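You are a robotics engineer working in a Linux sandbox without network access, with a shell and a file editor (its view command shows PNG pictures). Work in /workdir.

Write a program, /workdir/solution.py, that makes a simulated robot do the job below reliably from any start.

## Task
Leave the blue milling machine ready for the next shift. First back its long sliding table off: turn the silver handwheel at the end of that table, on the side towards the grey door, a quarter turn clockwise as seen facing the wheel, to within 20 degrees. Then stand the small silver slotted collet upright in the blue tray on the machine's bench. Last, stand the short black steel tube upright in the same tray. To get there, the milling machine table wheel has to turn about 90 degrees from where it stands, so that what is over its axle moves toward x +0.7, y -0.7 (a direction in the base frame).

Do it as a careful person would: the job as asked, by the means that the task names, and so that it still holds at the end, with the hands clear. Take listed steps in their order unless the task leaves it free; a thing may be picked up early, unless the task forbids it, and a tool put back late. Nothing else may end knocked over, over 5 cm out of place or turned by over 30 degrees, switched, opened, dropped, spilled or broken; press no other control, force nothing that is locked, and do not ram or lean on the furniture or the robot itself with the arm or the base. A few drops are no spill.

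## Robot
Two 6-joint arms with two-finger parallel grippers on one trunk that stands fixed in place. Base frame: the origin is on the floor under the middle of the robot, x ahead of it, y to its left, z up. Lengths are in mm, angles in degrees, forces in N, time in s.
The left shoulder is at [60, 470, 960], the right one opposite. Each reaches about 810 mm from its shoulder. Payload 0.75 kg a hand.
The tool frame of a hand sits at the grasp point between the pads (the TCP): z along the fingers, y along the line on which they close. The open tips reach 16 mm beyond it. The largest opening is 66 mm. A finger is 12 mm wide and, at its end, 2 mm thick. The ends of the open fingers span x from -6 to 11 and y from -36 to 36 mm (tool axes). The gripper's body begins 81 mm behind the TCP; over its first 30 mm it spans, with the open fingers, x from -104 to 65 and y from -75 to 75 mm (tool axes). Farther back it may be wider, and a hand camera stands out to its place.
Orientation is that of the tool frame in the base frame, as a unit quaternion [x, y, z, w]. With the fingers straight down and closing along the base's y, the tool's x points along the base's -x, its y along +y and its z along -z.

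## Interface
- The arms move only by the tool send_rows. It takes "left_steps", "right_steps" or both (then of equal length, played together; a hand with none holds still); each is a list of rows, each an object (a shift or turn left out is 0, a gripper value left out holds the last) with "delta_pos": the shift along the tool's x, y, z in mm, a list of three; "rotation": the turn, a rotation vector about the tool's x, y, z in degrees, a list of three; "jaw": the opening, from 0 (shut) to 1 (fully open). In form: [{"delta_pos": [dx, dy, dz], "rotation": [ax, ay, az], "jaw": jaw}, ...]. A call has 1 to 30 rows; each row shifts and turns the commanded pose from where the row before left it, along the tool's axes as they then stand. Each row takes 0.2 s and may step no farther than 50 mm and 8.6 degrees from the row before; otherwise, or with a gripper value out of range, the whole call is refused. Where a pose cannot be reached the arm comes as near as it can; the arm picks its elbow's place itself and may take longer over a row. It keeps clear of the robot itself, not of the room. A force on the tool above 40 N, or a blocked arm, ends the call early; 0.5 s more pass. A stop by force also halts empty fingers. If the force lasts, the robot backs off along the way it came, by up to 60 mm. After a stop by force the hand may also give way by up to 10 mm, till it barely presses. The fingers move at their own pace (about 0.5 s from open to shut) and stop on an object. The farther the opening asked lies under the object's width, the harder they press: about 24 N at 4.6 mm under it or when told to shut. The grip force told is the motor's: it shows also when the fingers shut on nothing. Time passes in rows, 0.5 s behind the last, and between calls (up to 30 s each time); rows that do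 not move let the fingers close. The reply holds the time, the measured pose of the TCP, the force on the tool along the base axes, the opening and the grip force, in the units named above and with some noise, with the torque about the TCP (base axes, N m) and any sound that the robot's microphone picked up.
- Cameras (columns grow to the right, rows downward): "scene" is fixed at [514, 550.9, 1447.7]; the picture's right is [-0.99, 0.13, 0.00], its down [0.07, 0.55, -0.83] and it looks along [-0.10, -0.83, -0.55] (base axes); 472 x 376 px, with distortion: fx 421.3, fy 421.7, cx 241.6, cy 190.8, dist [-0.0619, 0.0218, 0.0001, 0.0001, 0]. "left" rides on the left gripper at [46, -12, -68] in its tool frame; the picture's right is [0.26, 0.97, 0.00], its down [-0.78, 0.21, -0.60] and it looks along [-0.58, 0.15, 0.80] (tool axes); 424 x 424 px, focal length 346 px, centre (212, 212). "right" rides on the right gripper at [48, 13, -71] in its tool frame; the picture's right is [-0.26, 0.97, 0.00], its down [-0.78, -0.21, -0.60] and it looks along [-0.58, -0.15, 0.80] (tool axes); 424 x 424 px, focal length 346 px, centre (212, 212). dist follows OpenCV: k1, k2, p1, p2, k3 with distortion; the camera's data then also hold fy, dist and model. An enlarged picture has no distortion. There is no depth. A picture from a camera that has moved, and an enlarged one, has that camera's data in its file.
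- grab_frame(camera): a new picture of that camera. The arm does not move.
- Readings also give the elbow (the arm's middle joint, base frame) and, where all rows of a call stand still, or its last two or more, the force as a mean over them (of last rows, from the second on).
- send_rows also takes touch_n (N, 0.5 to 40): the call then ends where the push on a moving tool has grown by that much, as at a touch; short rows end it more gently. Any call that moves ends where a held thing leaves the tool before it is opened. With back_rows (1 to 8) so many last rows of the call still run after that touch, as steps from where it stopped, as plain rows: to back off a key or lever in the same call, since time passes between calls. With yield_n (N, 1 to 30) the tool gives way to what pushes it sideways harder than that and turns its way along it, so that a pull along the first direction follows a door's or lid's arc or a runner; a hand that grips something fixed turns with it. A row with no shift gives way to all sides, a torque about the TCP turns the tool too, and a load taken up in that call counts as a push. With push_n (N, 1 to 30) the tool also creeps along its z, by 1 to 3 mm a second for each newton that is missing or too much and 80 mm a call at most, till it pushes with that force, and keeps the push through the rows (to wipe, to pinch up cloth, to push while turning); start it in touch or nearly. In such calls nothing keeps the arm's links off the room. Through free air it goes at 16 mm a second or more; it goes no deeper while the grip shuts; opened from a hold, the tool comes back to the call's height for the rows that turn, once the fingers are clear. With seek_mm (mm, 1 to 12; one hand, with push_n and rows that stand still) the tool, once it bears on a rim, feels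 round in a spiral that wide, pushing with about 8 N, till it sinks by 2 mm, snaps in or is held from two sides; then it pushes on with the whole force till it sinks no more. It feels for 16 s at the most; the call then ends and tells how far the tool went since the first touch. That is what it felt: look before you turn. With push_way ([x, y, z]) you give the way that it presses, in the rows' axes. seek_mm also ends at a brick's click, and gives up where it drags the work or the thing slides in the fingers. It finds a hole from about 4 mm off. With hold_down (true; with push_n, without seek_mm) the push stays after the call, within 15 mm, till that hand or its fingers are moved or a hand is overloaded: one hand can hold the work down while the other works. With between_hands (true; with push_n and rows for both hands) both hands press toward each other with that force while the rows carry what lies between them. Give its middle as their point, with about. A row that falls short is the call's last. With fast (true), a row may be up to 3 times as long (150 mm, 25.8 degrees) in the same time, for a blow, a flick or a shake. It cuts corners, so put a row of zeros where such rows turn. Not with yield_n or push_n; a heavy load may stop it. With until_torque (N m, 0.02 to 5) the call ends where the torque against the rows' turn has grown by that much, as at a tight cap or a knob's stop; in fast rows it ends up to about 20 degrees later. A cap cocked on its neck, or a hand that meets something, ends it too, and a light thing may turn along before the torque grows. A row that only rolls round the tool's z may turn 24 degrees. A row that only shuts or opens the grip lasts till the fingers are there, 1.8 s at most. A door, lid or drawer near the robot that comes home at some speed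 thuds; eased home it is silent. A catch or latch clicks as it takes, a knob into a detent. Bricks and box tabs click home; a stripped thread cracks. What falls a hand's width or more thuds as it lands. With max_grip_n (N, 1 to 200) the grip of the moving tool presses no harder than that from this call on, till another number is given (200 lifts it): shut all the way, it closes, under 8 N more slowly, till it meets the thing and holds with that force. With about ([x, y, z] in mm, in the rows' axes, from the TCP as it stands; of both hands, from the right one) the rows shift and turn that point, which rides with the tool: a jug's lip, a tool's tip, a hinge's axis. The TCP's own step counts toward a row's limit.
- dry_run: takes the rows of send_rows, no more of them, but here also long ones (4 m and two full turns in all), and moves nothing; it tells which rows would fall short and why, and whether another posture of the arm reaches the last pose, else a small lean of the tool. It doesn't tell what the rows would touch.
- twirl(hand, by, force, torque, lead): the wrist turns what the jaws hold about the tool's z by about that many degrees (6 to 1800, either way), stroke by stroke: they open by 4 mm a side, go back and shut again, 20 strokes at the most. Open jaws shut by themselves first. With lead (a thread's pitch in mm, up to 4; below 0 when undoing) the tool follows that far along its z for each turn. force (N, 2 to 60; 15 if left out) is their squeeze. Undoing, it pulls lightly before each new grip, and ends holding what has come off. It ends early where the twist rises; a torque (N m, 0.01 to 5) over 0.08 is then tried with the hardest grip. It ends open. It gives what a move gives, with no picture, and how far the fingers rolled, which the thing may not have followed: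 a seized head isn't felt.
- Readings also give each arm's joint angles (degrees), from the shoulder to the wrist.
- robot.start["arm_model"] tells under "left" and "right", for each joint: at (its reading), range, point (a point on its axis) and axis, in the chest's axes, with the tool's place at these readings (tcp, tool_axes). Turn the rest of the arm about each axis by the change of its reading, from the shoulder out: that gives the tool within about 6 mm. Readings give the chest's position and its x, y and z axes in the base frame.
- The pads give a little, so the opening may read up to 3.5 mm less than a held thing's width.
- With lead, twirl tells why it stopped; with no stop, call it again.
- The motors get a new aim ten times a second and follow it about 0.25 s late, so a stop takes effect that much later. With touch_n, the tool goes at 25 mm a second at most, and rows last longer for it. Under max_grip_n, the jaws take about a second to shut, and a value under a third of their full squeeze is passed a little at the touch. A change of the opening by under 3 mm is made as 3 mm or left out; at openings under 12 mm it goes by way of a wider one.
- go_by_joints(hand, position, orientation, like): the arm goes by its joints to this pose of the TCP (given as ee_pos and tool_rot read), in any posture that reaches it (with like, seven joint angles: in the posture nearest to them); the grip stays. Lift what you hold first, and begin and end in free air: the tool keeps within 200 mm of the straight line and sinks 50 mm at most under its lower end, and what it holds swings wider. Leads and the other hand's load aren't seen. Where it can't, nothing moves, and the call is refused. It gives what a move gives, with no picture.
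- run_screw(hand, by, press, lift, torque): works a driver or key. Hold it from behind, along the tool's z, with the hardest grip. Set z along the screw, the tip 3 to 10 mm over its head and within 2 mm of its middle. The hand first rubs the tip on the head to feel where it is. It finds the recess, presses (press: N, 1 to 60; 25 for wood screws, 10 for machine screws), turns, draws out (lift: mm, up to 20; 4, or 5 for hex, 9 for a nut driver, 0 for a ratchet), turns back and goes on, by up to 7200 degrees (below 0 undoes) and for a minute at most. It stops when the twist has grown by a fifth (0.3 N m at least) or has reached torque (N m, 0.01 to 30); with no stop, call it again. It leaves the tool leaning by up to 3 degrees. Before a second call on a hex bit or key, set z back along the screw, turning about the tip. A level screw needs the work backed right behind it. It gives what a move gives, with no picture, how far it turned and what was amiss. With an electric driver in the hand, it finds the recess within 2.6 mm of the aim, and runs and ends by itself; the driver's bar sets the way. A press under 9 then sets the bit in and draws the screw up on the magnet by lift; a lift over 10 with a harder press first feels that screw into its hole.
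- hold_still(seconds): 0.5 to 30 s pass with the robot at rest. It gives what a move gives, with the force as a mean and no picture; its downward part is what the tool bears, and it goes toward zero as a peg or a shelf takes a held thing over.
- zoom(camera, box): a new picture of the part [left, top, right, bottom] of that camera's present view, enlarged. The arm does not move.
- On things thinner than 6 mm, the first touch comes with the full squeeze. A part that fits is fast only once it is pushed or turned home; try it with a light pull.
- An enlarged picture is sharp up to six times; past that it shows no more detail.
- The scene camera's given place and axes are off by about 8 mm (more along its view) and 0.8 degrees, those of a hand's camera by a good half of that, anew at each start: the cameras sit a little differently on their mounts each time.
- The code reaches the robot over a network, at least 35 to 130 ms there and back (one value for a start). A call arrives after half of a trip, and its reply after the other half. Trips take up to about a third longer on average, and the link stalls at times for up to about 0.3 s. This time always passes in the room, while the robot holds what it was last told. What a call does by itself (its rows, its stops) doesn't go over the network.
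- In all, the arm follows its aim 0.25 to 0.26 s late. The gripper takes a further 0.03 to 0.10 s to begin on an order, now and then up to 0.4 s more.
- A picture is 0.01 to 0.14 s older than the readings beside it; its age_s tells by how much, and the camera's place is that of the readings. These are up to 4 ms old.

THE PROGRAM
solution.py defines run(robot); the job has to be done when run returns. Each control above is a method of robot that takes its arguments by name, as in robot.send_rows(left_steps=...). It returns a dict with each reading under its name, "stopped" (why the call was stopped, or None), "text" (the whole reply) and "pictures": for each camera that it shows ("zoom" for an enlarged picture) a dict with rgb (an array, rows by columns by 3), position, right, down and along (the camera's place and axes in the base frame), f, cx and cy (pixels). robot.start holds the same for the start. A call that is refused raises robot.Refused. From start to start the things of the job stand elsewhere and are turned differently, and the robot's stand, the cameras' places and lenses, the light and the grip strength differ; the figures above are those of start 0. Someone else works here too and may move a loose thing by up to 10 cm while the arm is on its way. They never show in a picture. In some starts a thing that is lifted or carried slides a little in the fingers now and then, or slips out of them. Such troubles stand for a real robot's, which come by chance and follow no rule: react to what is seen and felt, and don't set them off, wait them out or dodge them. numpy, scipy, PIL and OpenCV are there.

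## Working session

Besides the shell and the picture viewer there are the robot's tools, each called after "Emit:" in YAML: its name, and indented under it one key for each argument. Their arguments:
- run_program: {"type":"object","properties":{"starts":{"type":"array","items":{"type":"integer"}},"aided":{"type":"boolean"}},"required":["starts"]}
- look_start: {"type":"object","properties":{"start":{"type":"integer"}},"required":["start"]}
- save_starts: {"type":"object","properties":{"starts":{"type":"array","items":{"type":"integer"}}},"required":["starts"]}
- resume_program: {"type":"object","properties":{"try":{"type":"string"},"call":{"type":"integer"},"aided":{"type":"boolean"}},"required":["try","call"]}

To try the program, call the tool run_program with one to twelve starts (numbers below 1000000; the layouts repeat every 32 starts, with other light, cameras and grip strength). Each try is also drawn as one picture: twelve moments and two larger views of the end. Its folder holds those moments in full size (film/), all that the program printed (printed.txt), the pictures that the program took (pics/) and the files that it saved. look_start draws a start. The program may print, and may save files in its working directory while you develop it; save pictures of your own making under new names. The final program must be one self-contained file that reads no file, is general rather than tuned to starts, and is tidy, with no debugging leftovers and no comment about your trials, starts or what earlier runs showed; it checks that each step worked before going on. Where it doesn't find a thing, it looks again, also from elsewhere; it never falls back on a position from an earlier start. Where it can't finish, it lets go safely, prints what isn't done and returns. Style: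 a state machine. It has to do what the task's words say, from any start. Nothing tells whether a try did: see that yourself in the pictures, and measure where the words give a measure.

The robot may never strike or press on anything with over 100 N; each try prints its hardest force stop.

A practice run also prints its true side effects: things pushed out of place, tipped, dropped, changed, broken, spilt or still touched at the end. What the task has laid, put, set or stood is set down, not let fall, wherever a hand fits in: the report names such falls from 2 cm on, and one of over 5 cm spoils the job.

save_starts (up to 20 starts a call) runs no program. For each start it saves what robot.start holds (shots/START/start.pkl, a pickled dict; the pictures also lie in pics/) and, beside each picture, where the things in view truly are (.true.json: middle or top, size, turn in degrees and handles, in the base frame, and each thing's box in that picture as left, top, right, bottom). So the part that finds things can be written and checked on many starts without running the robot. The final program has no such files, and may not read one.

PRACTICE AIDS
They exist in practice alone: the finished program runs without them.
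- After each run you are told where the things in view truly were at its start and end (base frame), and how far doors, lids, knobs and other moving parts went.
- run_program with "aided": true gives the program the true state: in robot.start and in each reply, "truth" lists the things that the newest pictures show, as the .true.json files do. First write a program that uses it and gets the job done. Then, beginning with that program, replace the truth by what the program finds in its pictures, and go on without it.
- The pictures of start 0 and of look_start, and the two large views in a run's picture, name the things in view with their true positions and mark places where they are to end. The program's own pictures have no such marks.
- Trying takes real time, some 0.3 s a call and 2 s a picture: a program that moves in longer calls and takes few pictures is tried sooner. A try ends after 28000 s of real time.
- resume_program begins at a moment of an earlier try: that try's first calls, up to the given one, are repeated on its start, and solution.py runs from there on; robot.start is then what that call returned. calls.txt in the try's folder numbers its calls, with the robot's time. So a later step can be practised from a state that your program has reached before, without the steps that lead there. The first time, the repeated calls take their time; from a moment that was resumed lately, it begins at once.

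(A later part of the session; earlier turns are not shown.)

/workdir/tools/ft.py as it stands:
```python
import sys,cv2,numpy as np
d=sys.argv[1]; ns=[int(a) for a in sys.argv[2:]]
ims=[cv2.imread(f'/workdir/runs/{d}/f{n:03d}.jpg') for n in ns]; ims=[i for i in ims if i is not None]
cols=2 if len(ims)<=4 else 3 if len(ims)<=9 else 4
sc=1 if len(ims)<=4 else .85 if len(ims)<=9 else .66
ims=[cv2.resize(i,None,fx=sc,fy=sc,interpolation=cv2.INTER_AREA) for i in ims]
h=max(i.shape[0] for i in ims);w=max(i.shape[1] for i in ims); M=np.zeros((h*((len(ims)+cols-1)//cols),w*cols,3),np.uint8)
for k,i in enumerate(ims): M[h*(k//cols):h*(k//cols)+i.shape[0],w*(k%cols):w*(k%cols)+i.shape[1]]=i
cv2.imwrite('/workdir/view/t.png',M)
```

```bash
cd /workdir/runs; cut -c1-215 013_start6/log.txt | sed -n '6,88p'
```

```text
READ_WHEEL cpu 10 err [0. 0. 0.] [0. 0. 0.] mount 0.78
      t 20.8 r 25 at [ 517.7 -482.8 1075.5] q [ -7.  70.  66.  12.  79. -42.] lead [-0.3 -0.2 -0.6  0.9 -0.2 -0.5] F [-16.  -0.  -7.] 66.0 0.1 [-0.0] 
    #1 track model 0.65/0.46 at [ 685.8 -397.2 1050. ] moved [2.3 7.  0. ] [0. 0. 0.] hand [-0.3 -0.9  5.1] [-1.2  1.  -1.5]
    #2 crank 0.72 -124.3
GRIP_CRANK cpu 11 err [-0.9 -0.6 -5.1] [0.9 1.5 1.3] mount 0.78
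      t 24.8 r 9 at [ 586.9 -416.1 1061.4] q [ 10.  66.  70. -13.  54. -38.] lead [-0.4 -0.1 -0.1  1.  -0.4 -0.4] F [4. 0. 8.] 66.0 0.0 [-0.0] 
    #3 track model 0.57/0.87 at [ 685.5 -396.2 1050. ] moved [-0.2  1.   0. ] [ 0.  0. -0.] hand [ 0.2 -0.6 -0.8] [-0.1 -0.1  0.6]
      t 27.2 r 5 at [ 607.2 -415.8 1035.2] q [  9.  62.  69. -13.  50. -37.] lead [-0.7 -0.2 -1.1  1.8 -0.1 -0.8] F [-17.  -2.  -3.] 66.0 0.1 [-0.0] 
    #4 track model 0.63/0.75 at [ 685.4 -396.  1050. ] moved [-0.1  0.1  0. ] [ 0.  0. -0.] hand [ 0.4 -0.3 -1.7] [ 0.3 -0.6  0.6]
      t 29.2 r 4 at [ 621.5 -420.  1015.2] q [  8.  59.  67. -13.  49. -37.] lead [-0.5 -0.2 -1.3  1.5  0.3 -0.3] F [-18.  -2.  -3.] 66.0 0.1 [-0.0] 
      t 34.0 r 3 at [ 622.5 -418.4 1011.6] q [  9.  58.  66. -12.  50. -36.] lead [-0.6  0.4 -0.8  1.1 -0.2 -0.8] F [-8.  0. -0.] 15.7 10.1 [-2.4] 
TURN_CRANK cpu 13 err [ 0.2 -0.3 -2.6] [1.  0.4 0.6] mount 0.78
      t 35.5 r 4 at [ 619.6 -415.7 1014.9] q [  9.  58.  66. -12.  51. -36.] lead [ 0.2  2.7 -1.1  1.4  0.5 -0.3] F [ 10.  -2. -10.] 15.7 9.8 [2.7] 
      t 36.9 r 4 at [ 615.5 -411.5 1020.5] q [  9.  59.  66. -12.  52. -35.] lead [ 0.2  2.8 -0.2  1.7 -0.1 -0.6] F [24.  1. -2.] 15.9 11.5 [13.1] 
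      t 38.3 r 4 at [ 612.2 -408.7 1026.3] q [ 10.  60.  66. -12.  52. -35.] lead [ 0.1  2.9 -0.6  1.1  0.1 -0.4] F [12. -0. -8.] 15.7 10.1 [22.0] 
      t 39.7 r 4 at [ 609.6 -405.8 1033.3] q [ 10.  61.  66. -12.  53. -35.] lead [ 0.1  3.  -0.6  1.3 -0.2 -0.3] F [14. -1. -7.] 15.9 10.9 [30.7] 
      t 41.2 r 4 at [ 607.8 -404.1 1039.4] q [ 11.  61.  66. -13.  53. -35.] lead [-0.3  3.3 -0.8  1.2 -0.1 -1.2] F [20.  2. -6.] 16.3 12.3 [38.1] 
      t 42.4 r 3 at [ 606.6 -403.1 1044.2] q [ 10.  62.  66. -12.  53. -35.] lead [-0.2  3.1 -1.   1.4 -0.1 -0.7] F [ 13.   0. -10.] 16.3 12.4 [43.5] 
      t 43.3 r 2 at [ 606.7 -403.1 1044.3] q [ 10.  62.  66. -12.  53. -36.] lead [-0.5  0.8 -0.7  1.   0.2 -0.3] F [0. 1. 0.] 16.3 11.2 [43.8] 
      t 44.9 r 3 at [ 606.7 -404.2 1044.8] q [ 10.  62.  66. -12.  53. -35.] lead [-0.5  0.7 -0.6  1.4  0.1 -0.7] F [-2.  0. -1.] 66.0 0.0 [43.8] 
      t 47.3 r 9 at [ 571.  -398.8 1097.7] q [ 12.  69.  66. -13.  61. -35.] lead [-0.5  2.1 -0.7  1.2 -0.  -0.4] F [ 5.  1. -6.] 66.0 0.0 [43.8] 
      t 48.5 r 3 at [ 571.3 -398.8 1098.5] q [ 12.  69.  66. -13.  61. -35.] lead [-0.5  2.  -0.6  1.3 -0.  -0.5] F [ 4.  1. -4.] 66.0 0.1 [43.8] 
READ_WHEEL cpu 13 err [ 0.2 -0.3 -2.6] [1.  0.4 0.6] mount 0.78
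      t 50.8 r 8 at [ 521.1 -475.7 1083.8] q [ -7.  69.  65.  15.  79. -44.] lead [-0.7  1.5 -0.8  1.2  0.5 -0.4] F [ 4.  0. -5.] 66.0 0.1 [43.8] 
    #5 track model 0.67/0.47 at [ 684.9 -397.1 1050. ] moved [-0.5 -1.1  0. ] [0. 0. 0.] hand [0.1 0.1 2.7] [-0.4  1.3 -0.6]
    #6 crank 0.76 -169.1
GRIP_CRANK cpu 14 err [-0.9 -0.2 -5.1] [0.9 1.7 1.3] mount 0.78
      t 54.2 r 8 at [ 578.7 -398.7 1093.1] q [ 13.  63.  57. -14.  70. -35.] lead [-0.4 -0.1 -1.2  0.9 -0.  -0.3] F [-17.  -5.  -8.] 66.0 0.1 [43.8] 
    #7 track model 0.61/0.89 at [ 684.7 -396.6 1050. ] moved [-0.2  0.5  0. ] [ 0.  0. -0.] hand [ 0.1 -0.3  0.6] [ 0.  -0.1  0.1]
      t 56.6 r 5 at [ 594.9 -402.1 1066.2] q [ 12.  60.  59. -14.  66. -35.] lead [-0.7 -0.1 -0.1  0.8 -0.3 -0.1] F [3. 1. 6.] 66.0 0.1 [43.8] 
    #8 track model 0.57/0.85 at [ 684.8 -396.7 1050. ] moved [ 0.1 -0.   0. ] [0. 0. 0.] hand [-0.3  0.1  0.8] [ 0.2  0.1 -0. ]
      t 58.6 r 4 at [ 608.4 -407.5 1042.8] q [ 11.  58.  59. -15.  62. -35.] lead [-0.6  0.2 -0.1  1.  -0.3 -0.2] F [4. 1. 6.] 66.0 0.1 [43.8] 
      t 59.6 r 2 at [ 608.8 -406.  1041.7] q [ 11.  58.  59. -14.  62. -35.] lead [-0.3  2.2 -0.1  1.2 -0.1 -0.5] F [20.  3.  4.] 66.0 0.0 [43.8] 
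      t 60.6 r 2 at [ 608.1 -407.2 1045.4] q [ 11.  58.  59. -15.  62. -35.] lead [-0.3  2.  -0.7  1.   0.4 -0.4] F [18.  3.  0.] 66.0 0.0 [43.8] 
      t 65.3 r 3 at [ 606.1 -403.9 1045.4] q [ 11.  58.  59. -14.  62. -35.] lead [-0.6  2.  -0.6  0.7 -0.1 -0.6] F [13.  4.  3.] 15.9 9.8 [45.1] 
TURN_CRANK cpu 15 err [-0.8 -0.8 -6.4] [0.7 1.6 1.4] mount 0.78
      t 67.3 r 4 at [ 605.7 -403.5 1051.3] q [ 11.  59.  59. -14.  62. -35.] lead [-0.2  2.9 -1.4  0.9 -0.1 -0.8] F [  0.  -0. -13.] 15.7 10.1 [52.7] 
      t 68.7 r 4 at [ 605.7 -403.5 1059.3] q [ 11.  59.  59. -14.  62. -35.] lead [-0.4  2.9 -1.4  0.7 -0.3 -0.7] F [ 8.  2. -8.] 15.7 9.7 [62.5] 
      t 70.2 r 4 at [ 605.9 -403.8 1063.8] q [ 11.  60.  59. -14.  62. -35.] lead [-0.7  3.3 -0.7  0.8 -0.7 -1. ] F [11.  4. -8.] 15.9 11.0 [67.1] 
      t 71.6 r 4 at [ 607.1 -404.9 1072.7] q [ 11.  60.  59. -14.  61. -36.] lead [-0.7  3.3 -0.6  0.8 -0.5 -0.8] F [14.  5. -6.] 16.1 11.5 [76.8] 
      t 73.0 r 4 at [ 609.2 -407.3 1081.1] q [ 11.  61.  59. -15.  60. -36.] lead [-0.9  3.2 -0.7  0.8 -0.4 -1.4] F [20.  6. -1.] 16.2 11.5 [87.3] 
      t 74.0 r 2 at [ 610.4 -408.6 1083.6] q [ 11.  61.  59. -15.  59. -37.] lead [-1.   3.2 -0.9  1.  -0.1 -1.1] F [23.  7. -1.] 16.2 11.7 [91.5] 
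      t 75.0 r 2 at [ 610.3 -408.6 1083.7] q [ 11.  61.  59. -15.  59. -36.] lead [-0.4  1.1 -0.6  1.2  0.1 -0.5] F [-2. -3. -6.] 16.2 11.4 [91.6] 
      t 77.0 r 3 at [ 609.9 -408.7 1082.7] q [ 11.  61.  59. -15.  59. -37.] lead [-0.4  1.3 -0.5  1.1 -0.3 -0.3] F [ 0. -0.  1.] 66.0 0.0 [91.5] 
      t 79.4 r 9 at [ 573.5 -397.7 1136.3] q [ 13.  67.  58. -15.  67. -36.] lead [-0.6  2.2 -0.8  1.2  0.2 -0.3] F [ 2.  0. -8.] 66.0 0.1 [91.5] 
      t 80.6 r 3 at [ 573.5 -397.6 1137. ] q [ 13.  67.  58. -15.  67. -36.] lead [-0.6  2.1 -0.8  1.2  0.2 -0.3] F [ 2. -1. -7.] 66.0 0.0 [91.5] 
READ_WHEEL cpu 15 err [-0.8 -0.8 -6.4] [0.7 1.6 1.4] mount 0.78
      t 83.0 r 9 at [ 520.4 -476.7 1083.7] q [ -7.  70.  67.  15.  77. -45.] lead [-0.8  1.9  0.4  1.3  0.3 -0.6] F [19. -2.  5.] 66.0 0.0 [91.5] 
    #9 track model 0.69/0.47 at [ 685.  -398.4 1050. ] moved [ 0.3 -1.7  0. ] [0. 0. 0.] hand [-0.   0.2 -1. ] [-0.3  0.1  0. ]
    #10 crank 0.77 -217.0
SURVEY cpu 16 err [-0.6 -0.6 -5.4] [0.9 1.8 1.3] mount 0.78
      t 89.8 r 26 at [ 158.7 -662.7 1105.6] q [-65. 107.  98.   2.  96.  -3.] lead [-0.2  0.5  0.2 -0.3  0.4  0.4] F [ 5. -8.  6.] 66.0 0.0 [91.5] 
    #11 search tray_edges 0.75/1.00 (array([ 518.8, -241.9,  849.7]), array([0., 0., 1.]))
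    #12 search tube_edges 0.70/1.00 (array([456.8, -23.3, 879.9]), array([-0., -0.,  1.]))
    #13 search collet_edges 0.76/0.59 (array([449.4,  30.6, 867.4]), array([0., 0., 1.]))
PLAN cpu 20 err [-0.6 -0.6 -5.4] [0.9 1.8 1.3] mount 0.78
  plan 4.5 right lean 25 [[ 46.5  26.8  35.5  21.   63.4 -51.3]] [[ 24.8  54.3  84.6  21.3  38.  -43.5]]
APPROACH cpu 21 err [-0.6 -0.6 -5.4] [0.9 1.8 1.3] mount 0.78
      t 101.3 r 30 at [ 484.  -423.6 1036.1] q [  6.  67.  69.   1.  86. -23.] lead [-0.3 -0.3 -1.   1.   0.2 -0.7] F [-15.  -2.  -4.] 66.0 0.0 [91.5] 
      t 105.9 r 20 at [410.2 -78.4 919.4] q [ 48.  42.  51.   1.  80. -35.] lead [-0.1  0.6 -0.9  1.   0.2 -0.5] F [-16. -18.  -2.] 66.0 0.1 [91.5] 
    #14 track collet_edges 0.73/1.00 at [445.   29.1 867. ] moved [-4.4 -1.5  0. ] [ 0.  0. -2.] hand [ 2.   0.7 -5. ] [-1.9  0.8 -0.7]
GRASP cpu 22 err [-1.4 -2.5 -0.5] [0.3 3.8 2. ] mount 0.84
      t 109.6 r 12 at [442.9  -2.  934.7] q [ 44.  39.  47.  23.  64. -55.] lead [-0.3  0.4 -1.2  1.2  0.8  0.1] F [4. 5. 5.] 66.0 0.0 [91.5] 
      t 111.0 r 3 at [442.6  -3.5 932.2] q [ 44.  39.  47.  23.  64. -55.] lead [-0.2  0.7 -1.2  1.1  0.3  0.1] F [-16. -14.  -2.] 46.0 0.1 [91.5] 
    #15 track collet_edges 0.64/0.92 at [445.5  29.9 867. ] moved [0.4 0.8 0. ] [0.  0.  0.1] hand [-0.5 -0.9 -6.7] [ 0.4 -0.6  0.1]
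      t 113.0 r 5 at [445.3  14.4 906.5] q [ 45.  34.  42.  23.  64. -53.] lead [ 0.   0.4 -1.6  0.8  0.3  0.2] F [-18. -18.  -2.] 46.0 0.0 [91.5] 
      t 114.0 r 2 at [443.8  17.9 907.5] q [ 46.  34.  42.  22.  64. -53.] lead [-0.2  0.5 -1.4  1.3  0.3 -0.5] F [-10. -11.   0.] 46.0 0.0 [91.5] 
      t 115.0 r 2 at [444.5  17.5 907.7] q [ 46.  34.  42.  23.  64. -53.] lead [-0.4  1.7 -0.7  1.3  0.3 -0.7] F [10. 10.  1.] 46.0 0.0 [91.5] 
    #16 track collet_edges 0.63/1.00 at [445.4  30.1 867. ] moved [-0.1  0.3  0. ] [0. 0. 0.] hand [ 0.4 -1.1 -0.4] [ 1.  -0.1 -0. ]
      t 117.0 r 5 at [446.4  28.  879.6] q [ 46.  30.  39.  22.  62. -52.] lead [-0.   0.  -2.4  0.9  0.8  0.4] F [-17. -19.  -0.] 46.0 0.0 [91.5] 
      t 118.0 r 2 at [447.   30.6 879.3] q [ 47.  29.  38.  22.  63. -52.] lead [ 0.   0.3 -1.8  1.1  0.8  0.5] F [-20. -22.  -1.] 46.0 0.1 [91.5] 
    #17 track collet_edges 0.47/1.00 at [445.4  30.4 867. ] moved [-0.   0.3  0. ] [ 0.   0.  -0.4] hand [ 0.  -1.1  0.3] [0.3 0.2 0. ]
      t 119.9 r 3 at [446.8  30.  879.8] q [ 47.  29.  38.  21.  63. -52.] lead [-0.   0.4 -1.7  1.1  0.7  0.4] F [-17. -18.  -1.] 22.2 32.7 [91.5] 
      t 121.9 r 7 at [445.3  29.9 912.3] q [ 47.  29.  31.  20.  70. -49.] lead [-0.2  2.7 -1.9  1.1  0.7  0.5] F [-3. -4. -9.] 22.2 33.1 [91.5] 
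      t 123.1 r 3 at [445.6  30.9 917.8] q [ 47.  30.  31.  20.  70. -49.] lead [-0.5  2.9 -1.6  1.4  0.7  0.3] F [18. 20. -3.] 22.2 33.0 [91.5] 
    #18 track collet_edges 0.76/0.79 at [444.6  32.7 904.8] moved [-0.3  0.6 -0.5] [0.2 1.5 0.5] hand [ 0.  0. -0.] [0. 0. 0.]
CARRY cpu 23 err [ 4.5 -2.3  4. ] [0.8 2.  1.7] mount 0.84
      t 129.2 r 24 at [ 543.2 -260.   950.9] q [24. 60. 78. -1. 44. -1.] lead [-0.1 -0.  -0.4  1.1 -0.3 -0.2] F [2. 1. 5.] 22.2 32.9 [91.5] 
SET_DOWN cpu 24 err [ 4.5 -2.3  4. ] [0.8 2.  1.7] mount 0.84
    #19 track collet_edges 0.80/0.79 at [ 543.8 -259.4  937.5] moved [-0.3 -0.2  0.2] [-0.7  0.1 -0.8] hand [ 0.  0. -0.] [0. 0. 0.]
    #20 track tray_edges none
  SETBACK the tray is not where it was
RECOVER cpu 24 err [ 4.5 -2.3  4. ] [0.8 2.  1.7] mount 0.84
```

```bash
cd /workdir/runs; sed 's/stopped in row . (right hand): the force.*/FORCE/' 013_start9/log.txt | cut -c1-200 | sed -n '14,125p' | grep -v "^READ\|^GRIP" 
```

```text
      t 29.2 r 5 at [ 754.2 -209.5 1023.1] q [ 26.  33.  43. -79.  18. -10.] lead [-0.1 -0.2 -0.5 -0.1  0.4 -0.2] F [-20. -11.   4.] 66.0 0.1 [-0.0] 
      t 30.2 r 2 at [ 754.1 -212.8 1018.7] q [ 26.  33.  43. -76.  19. -12.] lead [-0.1 -0.2  0.1 -2.2  0.   1.9] F [-15.  -9.   4.] 66.0 0.1 [-0.0] 
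    #4 track model 0.53/0.67 at [ 809.6 -150.  1050. ] moved [-0.2  0.1  0. ] [0. 0. 0.] hand [ 0.4 -0.2  2.1] [-0.2 -0.9 -0.4]
      t 32.0 r 4 at [ 779.9 -210.2 1014.6] q [ 25.  25.  30. -58.  20. -31.] lead [-0.2  0.3  0.5 -1.7 -0.3  1.9] F [-21. -12.   4.] 66.0 0.0 [-0.0] 
      t 36.4 r 3 at [ 780.8 -211.9 1015. ] q [ 25.  25.  29. -58.  20. -31.] lead [-0.1  0.5  1.  -2.2 -0.7  2.1] F [-14.  -8.   4.] 18.0 9.8 [-0.0] 
TURN_CRANK cpu 10 err [4.6 0.3 4.3] [-0.2  2.6  3.8] mount 0.79
      t 38.3 r 4 at [ 773.5 -211.6 1021.5] q [ 26.  26.  29. -59.  25. -30.] lead [ 0.3  3.   0.2 -1.1 -0.1  0.9] F [ 9.  2. -9.] 17.6 9.8 [12.7] 
      t 39.7 r 4 at [ 768.2 -212.  1029.3] q [ 26.  27.  29. -59.  28. -31.] lead [ 0.5  2.8  0.8 -1.   0.8  1.2] F [27. 11. -6.] 17.6 10.7 [25.4] 
      t 41.0 r 4 at [ 764.3 -212.2 1035.4] q [ 27.  27.  29. -60.  30. -30.] lead [ 0.5  3.2 -0.1 -0.1  0.8  0.1] F [12.  2. -9.] 18.3 12.2 [33.8] 
      t 42.4 r 4 at [ 762.8 -212.5 1040.8] q [ 27.  28.  28. -58.  31. -31.] lead [ 0.6  3.7  0.5 -1.2  0.7  1.3] F [ 21.   6. -11.] 18.0 12.0 [40.6] 
      t 43.3 r 3 at [ 762.7 -212.7 1041.7] q [ 27.  28.  29. -59.  31. -31.] lead [ 0.8  4.   1.1 -0.9  1.3  0.8] F [ 3. -1. -1.] 17.8 11.5 [42.1] ['FORCE
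      t 44.5 r 3 at [ 762.2 -212.8 1042.7] q [ 27.  28.  29. -59.  31. -31.] lead [ 0.7  3.9  1.1 -0.4  1.   0.7] F [ 2. -1. -1.] 18.0 11.8 [43.2] ['FORCE
      t 45.5 r 3 at [ 762.1 -212.9 1043.2] q [ 27.  28.  30. -61.  30. -29.] lead [ 0.7  3.5  0.2  1.1  1.7 -0.7] F [ 7.  2. -1.] 18.0 11.7 [44.0] ['FORCE
      t 46.8 r 4 at [ 761.2 -213.  1046. ] q [ 27.  28.  29. -59.  31. -32.] lead [ 0.7  3.5 -0.1 -1.2  0.9  1.3] F [ 20.   3. -15.] 18.3 12.3 [46.4] 
      t 47.8 r 2 at [ 761.7 -213.1 1046.4] q [ 27.  28.  29. -60.  31. -30.] lead [-0.   1.2  0.4 -0.5 -0.1  0.6] F [15.  8. -4.] 18.5 13.3 [47.6] 
      t 49.1 r 3 at [ 761.5 -213.  1045.8] q [ 27.  28.  29. -59.  31. -31.] lead [ 0.   1.2  0.5 -1.2 -0.3  1.2] F [13.  8. -1.] 65.8 0.1 [47.6] 
      t 51.5 r 9 at [ 697.8 -210.5 1069.2] q [ 31.  44.  54. -76.  31. -11.] lead [ 0.1  1.7  0.8 -1.3 -0.1  1.3] F [24. 12. -2.] 65.8 0.0 [47.6] 
      t 52.6 r 3 at [ 697.6 -210.5 1069.3] q [ 31.  44.  54. -76.  31. -11.] lead [ 0.1  1.7  0.8 -1.3 -0.2  1.5] F [22. 12. -2.] 65.8 0.0 [47.6] 
      t 57.0 r 19 at [ 697.9 -269.2 1005.3] q [  8.  38.  40.  42.  52. -62.] lead [-0.1 -0.8  0.   0.  -0.2 -0.2] F [-26.  -2.  -4.] 65.8 0.1 [47.6] 
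    #5 track model 0.59/0.30 at [ 811.2 -152.  1050. ] moved [ 1.6 -1.9  0. ] [ 0.  0. -0.] hand [-0.2  0.2  0.4] [1.2 0.  0.6]
    #6 crank 0.73 -172.3
      t 62.3 r 18 at [ 705.1 -216.6 1063.5] q [ 27.  46.  55. -61.  22. -25.] lead [ 0.2  1.7  0.8 -1.4 -0.4  1.4] F [24. 14. -2.] 65.8 0.1 [47.6] 
    #7 track model 0.56/0.92 at [ 809.9 -151.4 1050. ] moved [-1.3  0.5  0. ] [0. 0. 0.] hand [ 0.8 -0.3 -1.3] [-0.9 -0.8 -0.7]
      t 65.2 r 8 at [ 706.2 -226.3 1071.1] q [ 22.  47.  53. -13.  20. -72.] lead [-0.2  1.5 -0.2  0.1 -0.7 -0.1] F [-1.  0. -8.] 65.8 0.1 [47.6] 
      t 66.8 r 5 at [ 735.4 -219.6 1057.5] q [ 22.  40.  42.  -9.  23. -76.] lead [-0.2 -1.3 -1.  -0.3 -0.3  0.2] F [-25. -10.  -4.] 65.8 0.1 [47.6] 
      t 67.8 r 2 at [ 738.7 -218.7 1059.2] q [ 22.  39.  40.  -9.  23. -75.] lead [ 0.1 -1.1 -0.2 -1.1 -1.   1. ] F [-25. -11.  -5.] 65.8 0.1 [47.6] 
      t 68.7 r 2 at [ 738.2 -218.8 1053.6] q [ 22.  39.  41. -11.  22. -75.] lead [-0.  -0.1  0.4  0.5 -0.7 -0.5] F [14.  7.  6.] 65.8 0.1 [47.6] 
      t 69.6 r 2 at [ 737.3 -218.  1055.5] q [ 22.  39.  41.  -9.  23. -76.] lead [-0.3  1.4 -0.2  0.  -0.9  0.1] F [-4. -1. -9.] 65.8 0.1 [47.6] 
    #8 track model 0.57/0.91 at [ 810.4 -151.8 1050. ] moved [ 0.5 -0.3  0. ] [ 0.  0. -0.] hand [-1.2  0.8 -3.2] [0.4 0.9 1.3]
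      t 71.6 r 4 at [ 761.  -214.2 1045.6] q [ 22.  32.  29. -12.  26. -73.] lead [-0.2 -1.2 -0.6 -0.4 -0.2  0.4] F [-30. -14.  -5.] 65.8 0.1 [47.6] 
      t 76.1 r 3 at [ 762.9 -214.7 1043.4] q [ 22.  31.  29. -12.  26. -73.] lead [-0.1 -0.5  0.2 -0.5 -0.5  0.5] F [8. 5. 7.] 18.0 9.8 [46.3] 
TURN_CRANK cpu 13 err [3.7 4.8 5.8] [-1.4  1.3  3.4] mount 0.79
      t 78.1 r 4 at [ 763.3 -215.2 1052.4] q [ 22.  31.  28. -12.  26. -73.] lead [ 0.1  2.1 -0.1 -0.2 -0.9 -0.3] F [ 5.  0. -8.] 17.2 10.2 [57.0] 
      t 79.4 r 4 at [ 763.5 -215.2 1052.1] q [ 21.  31.  28. -11.  26. -74.] lead [-0.1  2.6  0.7 -0.5 -1.3  0.2] F [-7. -2. -2.] 17.2 10.1 [57.1] ['FORCE
      t 80.5 r 4 at [ 763.2 -215.1 1051.5] q [ 22.  32.  29. -12.  25. -73.] lead [-0.2  2.3 -0.3  0.2 -0.3 -0.9] F [-16.  -8.  -6.] 17.2 9.7 [56.8] ['FORCE
      t 81.8 r 4 at [ 763.9 -215.5 1064.7] q [ 21.  32.  27. -11.  26. -74.] lead [-0.1  2.2  0.6 -0.2 -1.2  0.2] F [18.  8. -2.] 18.0 12.9 [71.9] 
      t 83.2 r 4 at [ 765.8 -215.8 1066.6] q [ 21.  32.  28. -12.  24. -75.] lead [-0.2  2.3  0.9 -0.2 -1.5  0.4] F [20.  9. -2.] 17.4 10.1 [74.7] 
      t 85.0 r 4 at [ 767.4 -215.8 1070.1] q [ 21.  32.  28. -11.  23. -76.] lead [-0.1  2.6  0.5 -0.9 -1.   0.8] F [10.  6. -9.] 17.2 10.4 [79.2] 
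      t 86.0 r 4 at [ 767.5 -215.7 1069.9] q [ 21.  32.  28. -11.  23. -75.] lead [-0.4  2.7  0.4 -0.7 -2.  -0.1] F [12.  6.  2.] 17.2 10.0 [79.4] ['FORCE
      t 87.2 r 4 at [ 767.9 -215.6 1070.5] q [ 21.  32.  28. -12.  22. -75.] lead [-0.3  2.5 -0.  -0.3 -1.2 -0.5] F [10.  5.  1.] 16.9 10.0 [80.4] ['FORCE
      t 88.4 r 3 at [ 768.  -216.  1071.3] q [ 21.  32.  28. -11.  22. -75.] lead [-0.3  2.6  0.1 -0.3 -1.3 -0.2] F [ 8.  4. -8.] 17.2 10.1 [80.9] 
      t 89.5 r 3 at [ 768.3 -216.  1072.9] q [ 21.  32.  28. -11.  22. -75.] lead [-0.3  2.7 -0.1 -0.7 -1.2 -0.2] F [28. 14. -3.] 17.2 10.8 [82.8] 
      t 90.7 r 3 at [ 768.2 -216.1 1073.1] q [ 21.  32.  28. -12.  22. -74.] lead [-0.4  2.8 -0.4 -0.2 -1.2 -0.7] F [ 12.   7. -10.] 17.2 10.5 [83.1] 
      t 91.8 r 3 at [ 768.6 -216.3 1074.5] q [ 21.  32.  28. -11.  22. -75.] lead [-0.4  3.  -1.1 -0.5 -1.2  0.1] F [ -1.   1. -17.] 17.4 11.2 [84.8] 
      t 93.2 r 3 at [ 769.6 -216.  1074.6] q [ 21.  32.  28. -11.  21. -76.] lead [-0.   0.2 -0.  -0.5  0.   0.8] F [13.  7.  3.] 17.6 11.9 [85.9] 
      t 94.7 r 3 at [ 769.4 -216.1 1074.2] q [ 21.  32.  28. -11.  21. -76.] lead [-0.   0.2 -0.1 -0.5 -0.1  0.6] F [6. 4. 0.] 66.0 0.0 [85.9] 
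      t 97.1 r 9 at [ 710.  -233.2 1092.4] q [ 22.  49.  56. -26.  12. -60.] lead [-0.1  1.3 -0.2  3.4 -0.3 -3.2] F [23. 13. -0.] 66.0 0.0 [85.9] 
      t 98.2 r 3 at [ 709.5 -233.3 1092.2] q [ 22.  49.  56. -26.  11. -60.] lead [-0.   1.2 -0.5  3.5  0.  -3.3] F [23. 12.  0.] 66.0 0.0 [85.9] 
      t 102.3 r 17 at [ 701.1 -267.8 1001.4] q [  8.  36.  38.  41.  52. -61.] lead [-0.2 -1.  -0.5  0.1  0.2 -0. ] F [-26.  -2.  -4.] 66.0 0.1 [85.9] 
    #9 track model 0.63/0.29 at [ 809.4 -148.5 1050. ] moved [-1.   3.2  0. ] [0. 0. 0.] hand [ 0.1 -0.4  0.4] [-0.1  0.4 -0.8]
    #10 crank 0.72 -211.3
SURVEY cpu 14 err [3.6 4.4 5.3] [-1.   1.7  4.1] mount 0.79
      t 109.2 r 27 at [ 229.5 -333.8 1106.1] q [ 39. 106.  95.  -1.  97.  -3.] lead [-1.  -0.3  0.1  0.6  0.5 -1.1] F [10.  7.  8.] 66.0 0.1 [85.9] 
    #11 search tray_edges 0.81/1.00 (array([ 611.1, -125.8,  849.5]), array([-0.,  0.,  1.]))
    #12 search collet_edges 0.47/1.00 (array([ 378.3, -124.7,  867.3]), array([ 0., -0.,  1.]))
    #13 search tube_edges 0.71/1.00 (array([372.7, -12.9, 880.3]), array([ 0., -0.,  1.]))
    #14 search collet_edges 0.81/1.00 (array([ 379. , -125.8,  868.4]), array([-0.,  0.,  1.]))
PLAN cpu 19 err [3.6 4.4 5.3] [-1.   1.7  4.1] mount 0.79
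  plan 1.7 right lean 25 [[ 54.7  60.7  93.3 -29.4  42.3  60.7]] [[ 35.6  37.8  52.9 -12.9  50.7  22.8]]
APPROACH cpu 19 err [3.6 4.4 5.3] [-1.   1.7  4.1] mount 0.79
      t 118.2 r 16 at [ 298.9 -140.4  948.5] q [50. 55. 68.  6. 94. 19.] lead [-0.2 -1.2 -0.9  1.   0.4 -0.5] F [-11. -14.  -3.] 66.0 0.0 [85.9] 
    #15 track collet_edges 0.76/1.00 at [ 370.  -123.6  867. ] moved [-9.   2.2  0. ] [ 0.   0.  -1.2] hand [ 4. -1.  2.] [-1.9 -0.7 -0.5]
GRASP cpu 20 err [1.4 1.5 2.6] [0.7 2.  5.2] mount 0.81
      t 122.5 r 16 at [ 342.8 -130.7  942.3] q [ 59.  70.  95. -27.  51.  60.] lead [-0.4 -1.   0.2  1.6 -0.6 -1.6] F [1. 2. 8.] 66.0 0.0 [85.9] 
      t 123.9 r 3 at [ 342.1 -131.6  940.4] q [ 59.  70.  95. -27.  50.  59.] lead [-0.4 -1.  -0.2  1.7 -0.4 -1.5] F [2. 4. 6.] 46.0 0.0 [85.9] 
    #16 track collet_edges 0.80/1.00 at [ 369.6 -122.8  867. ] moved [-0.4  0.8  0. ] [0.  0.  0.1] hand [ 0.4 -1.  -1.4] [-1.4 -1.  -0.1]
      t 125.9 r 5 at [ 356.7 -126.1  908.7] q [ 57.  66.  96. -26.  43.  59.] lead [-0.5 -1.2 -0.1  1.7 -0.4 -1.5] F [-1.  1.  6.] 46.0 0.1 [85.9] 
    #17 track collet_edges 0.82/1.00 at [ 369.9 -122.8  867. ] moved [0.2 0.  0. ] [0.  0.  0.1] hand [-1.  -0.1  0.5] [-0.2 -0.1  0. ]
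      t 127.8 r 5 at [ 371.9 -122.4  879.6] q [ 55.  61.  95. -27.  39.  59.] lead [-0.5 -0.8 -0.3  1.3 -0.8 -0.9] F [ -8. -10.   3.] 46.0 0.0 [85.9] 
    #18 track collet_edges 0.82/1.00 at [ 370.1 -122.8  867. ] moved [ 0.3 -0.   0. ] [0. 0. 0.] hand [-1.1  0.   0.8] [-0.  -0.2 -0. ]
      t 129.7 r 3 at [ 371.6 -122.2  880.4] q [ 55.  61.  95. -27.  39.  59.] lead [-0.4 -0.8 -0.2  1.5 -0.8 -1.1] F [ -8. -10.   4.] 21.8 33.1 [85.9] 
      t 131.8 r 7 at [ 370.7 -123.3  918.8] q [ 55.  65.  91. -23.  46.  54.] lead [-0.4  1.5 -0.8  1.4  0.4 -1.3] F [ 0. -0. -1.] 0.0 22.1 [85.9] ['stopped in row 6 (right hand): the held thing left 
  SETBACK the collet has left the fingers
RECOVER cpu 21 err [3.2 0.9 1.8] [2.4 1.1 4.6] mount 0.81
      t 132.8 r 2 at [ 370.  -122.5  918. ] q [ 55.  65.  92. -22.  46.  53.] lead [-0.1 -0.  -0.2  0.2  0.1 -0.3] F [-1.  2.  1.] 0.0 22.1 [85.9] 
      t 134.1 r 3 at [ 369.9 -122.4  918. ] q [ 55.  65.  91. -22.  46.  53.] lead [-0.1  0.  -0.1  0.  -0.  -0.3] F [-3. -5. -1.] 40.0 0.1 [85.9] 
      t 136.5 r 9 at [ 344.4 -127.1  972.8] q [ 57.  72.  89. -19.  55.  51.] lead [ 0.1  1.5 -0.3  0.4  0.1 -0.4] F [  2.  -0. -10.] 40.0 0.1 [85.9] 
      t 137.8 r 3 at [ 343.9 -126.7  973.9] q [ 57.  72.  89. -19.  55.  51.] lead [ 0.2  1.4 -0.3  0.   0.1  0.2] F [ 4.  6. -5.] 66.0 0.1 [85.9] 
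SURVEY cpu 21 err [3.2 0.9 1.8] [2.4 1.1 4.6] mount 0.81
      t 141.4 r 15 at [ 230.4 -333.2 1102.9] q [ 35. 106.  96.   4.  97.  -8.] lead [ 0.3  0.2 -0.1 -0.3  0.7  0.3] F [9. 9. 6.] 66.0 0.1 [85.9] 
    #19 search tray_edges 0.81/1.00 (array([ 611.1, -125.9,  849.5]), array([-0.,  0.,  1.]))
    #20 search collet_edges 0.46/1.00 (array([ 382.1, -123.8,  867.2]), array([ 0., -0.,  1.]))
    #21 search tube_edges 0.71/1.00 (array([372.7, -12.8, 880.3]), array([ 0., -0.,  1.]))
    #22 search collet_edges 0.77/1.00 (array([ 382.2, -124.1,  867.6]), array([-0., -0.,  1.]))
PLAN cpu 26 err [3.2 0.9 1.8] [2.4 1.1 4.6] mount 0.81
  plan 1.7 right lean 25 [[ 41.   60.7  94.   24.3  37.3 -51. ]] [[34.6 37.5 53.  -8.  49.5 18.4]]
APPROACH cpu 26 err [3.2 0.9 1.8] [2.4 1.1 4.6] mount 0.81
      t 150.0 r 14 at [ 339.  -193.5  951.2] q [ 48.  57.  72.  -6.  93. -32.] lead [ 0.4 -0.9 -0.3 -0.  -0.1  0.1] F [-11. -14.  -4.] 66.0 0.1 [85.9] 
    #23 track collet_edges 0.72/1.00 at [ 377.8 -126.5  867. ] moved [-4.4 -2.4  0. ] [0.  0.  0.6] hand [ 1.9  1.  -0.9] [-1.1  2.5 -0.4]
GRASP cpu 27 err [ 1.6 -0.9  2.2] [0.2 2.6 4.3] mount 0.81
      t 154.2 r 15 at [ 367.6 -151.4  944. ] q [ 40.  73.  98.  21.  42. -48.] lead [ 0.1 -0.8  0.3 -0.1 -0.3  0.6] F [0. 2. 7.] 66.0 0.0 [85.9] 
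      t 155.6 r 3 at [ 368.  -151.3  943.5] q [ 40.  73.  99.  22.  42. -48.] lead [ 0.2 -0.7  0.3 -0.4 -0.2  0.5] F [3. 1. 8.] 46.0 0.0 [85.9] 
    #24 track collet_edges 0.17/1.00 at [ 387.  -125.8  867. ] moved [9.2 0.7 0. ] [ 0.   0.  19.8] hand [-11.3  -0.9  -8.3] [-1.3  3.7  0.9]
  SETBACK the collet is not where it was
RECOVER cpu 28 err [ 1.6 -0.9  2.2] [0.2 2.6 4.3] mount 0.81
      t 157.0 r 2 at [ 367.7 -151.2  943.4] q [ 40.  73.  99.  22.  42. -48.] lead [ 0.3  0.  -0.  -0.2  0.2  0.6] F [3. 2. 2.] 46.0 0.1 [85.9] 
      t 158.3 r 3 at [ 367.6 -150.9  943.5] q [ 40.  73.  99.  22.  42. -48.] lead [ 0.3  0.   0.  -0.3  0.1  0.7] F [-2. -0. -2.] 60.1 0.1 [85.9] 
      t 160.7 r 9 at [ 355.7 -176.3  997.1] q [ 37.  80.  97.  20.  53. -46.] lead [-0.2  1.4 -0.3 -0.1  0.1  0.3] F [  1.   2. -10.] 60.1 0.0 [85.9] 
      t 161.9 r 3 at [ 355.8 -176.8  997.8] q [ 37.  80.  97.  20.  53. -46.] lead [-0.1  1.3 -0.3 -0.1 -0.   0.2] F [ -1.   2. -10.] 66.0 0.0 [85.9] 
SURVEY cpu 28 err [ 1.6 -0.9  2.2] [0.2 2.6 4.3] mount 0.81
      t 165.0 r 13 at [ 231.8 -335.6 1101.8] q [ 38. 107.  97.   0.  96.  -4.] lead [ 0.5  0.2 -0.2 -0.3  0.7  0.7] F [9. 5. 4.] 66.0 0.1 [85.9] 
    #25 search tray_edges 0.82/1.00 (array([ 611. , -125.8,  849.5]), array([-0.,  0.,  1.]))
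    #26 search collet_edges 0.47/1.00 (array([ 454.9, -100.7,  867.2]), array([ 0., -0.,  1.]))
    #27 search tube_edges 0.71/1.00 (array([371.9, -11.8, 879.7]), array([ 0., -0.,  1.]))
    #28 search collet_edges 0.78/1.00 (array([ 455.2, -101.1,  867.9]), array([-0., -0.,  1.]))
PLAN cpu 32 err [ 1.6 -0.9  2.2] [0.2 2.6 4.3] mount 0.81
  plan 1.6 right lean 25 [[ 48.4  50.4  77.5 -22.4  41.5  43.3]] [[ 35.9  38.1  54.5 -12.4  48.2  22.7]]
APPROACH cpu 33 err [ 1.6 -0.9  2.2] [0.2 2.6 4.3] mount 0.81
      t 174.4 r 18 at [ 373.1 -121.   951.9] q [ 46.  41.  44.   4. 104.  10.] lead [ 0.1 -0.5  0.3  0.1 -0.1  0.1] F [-15. -16.  -4.] 66.0 0.1 [85.9] 
```

```bash
cd /workdir; python tools/ft.py 013_start6 13 14 15 16 17 18 19 20 22 23 24 25
```

```text
(no output)
```

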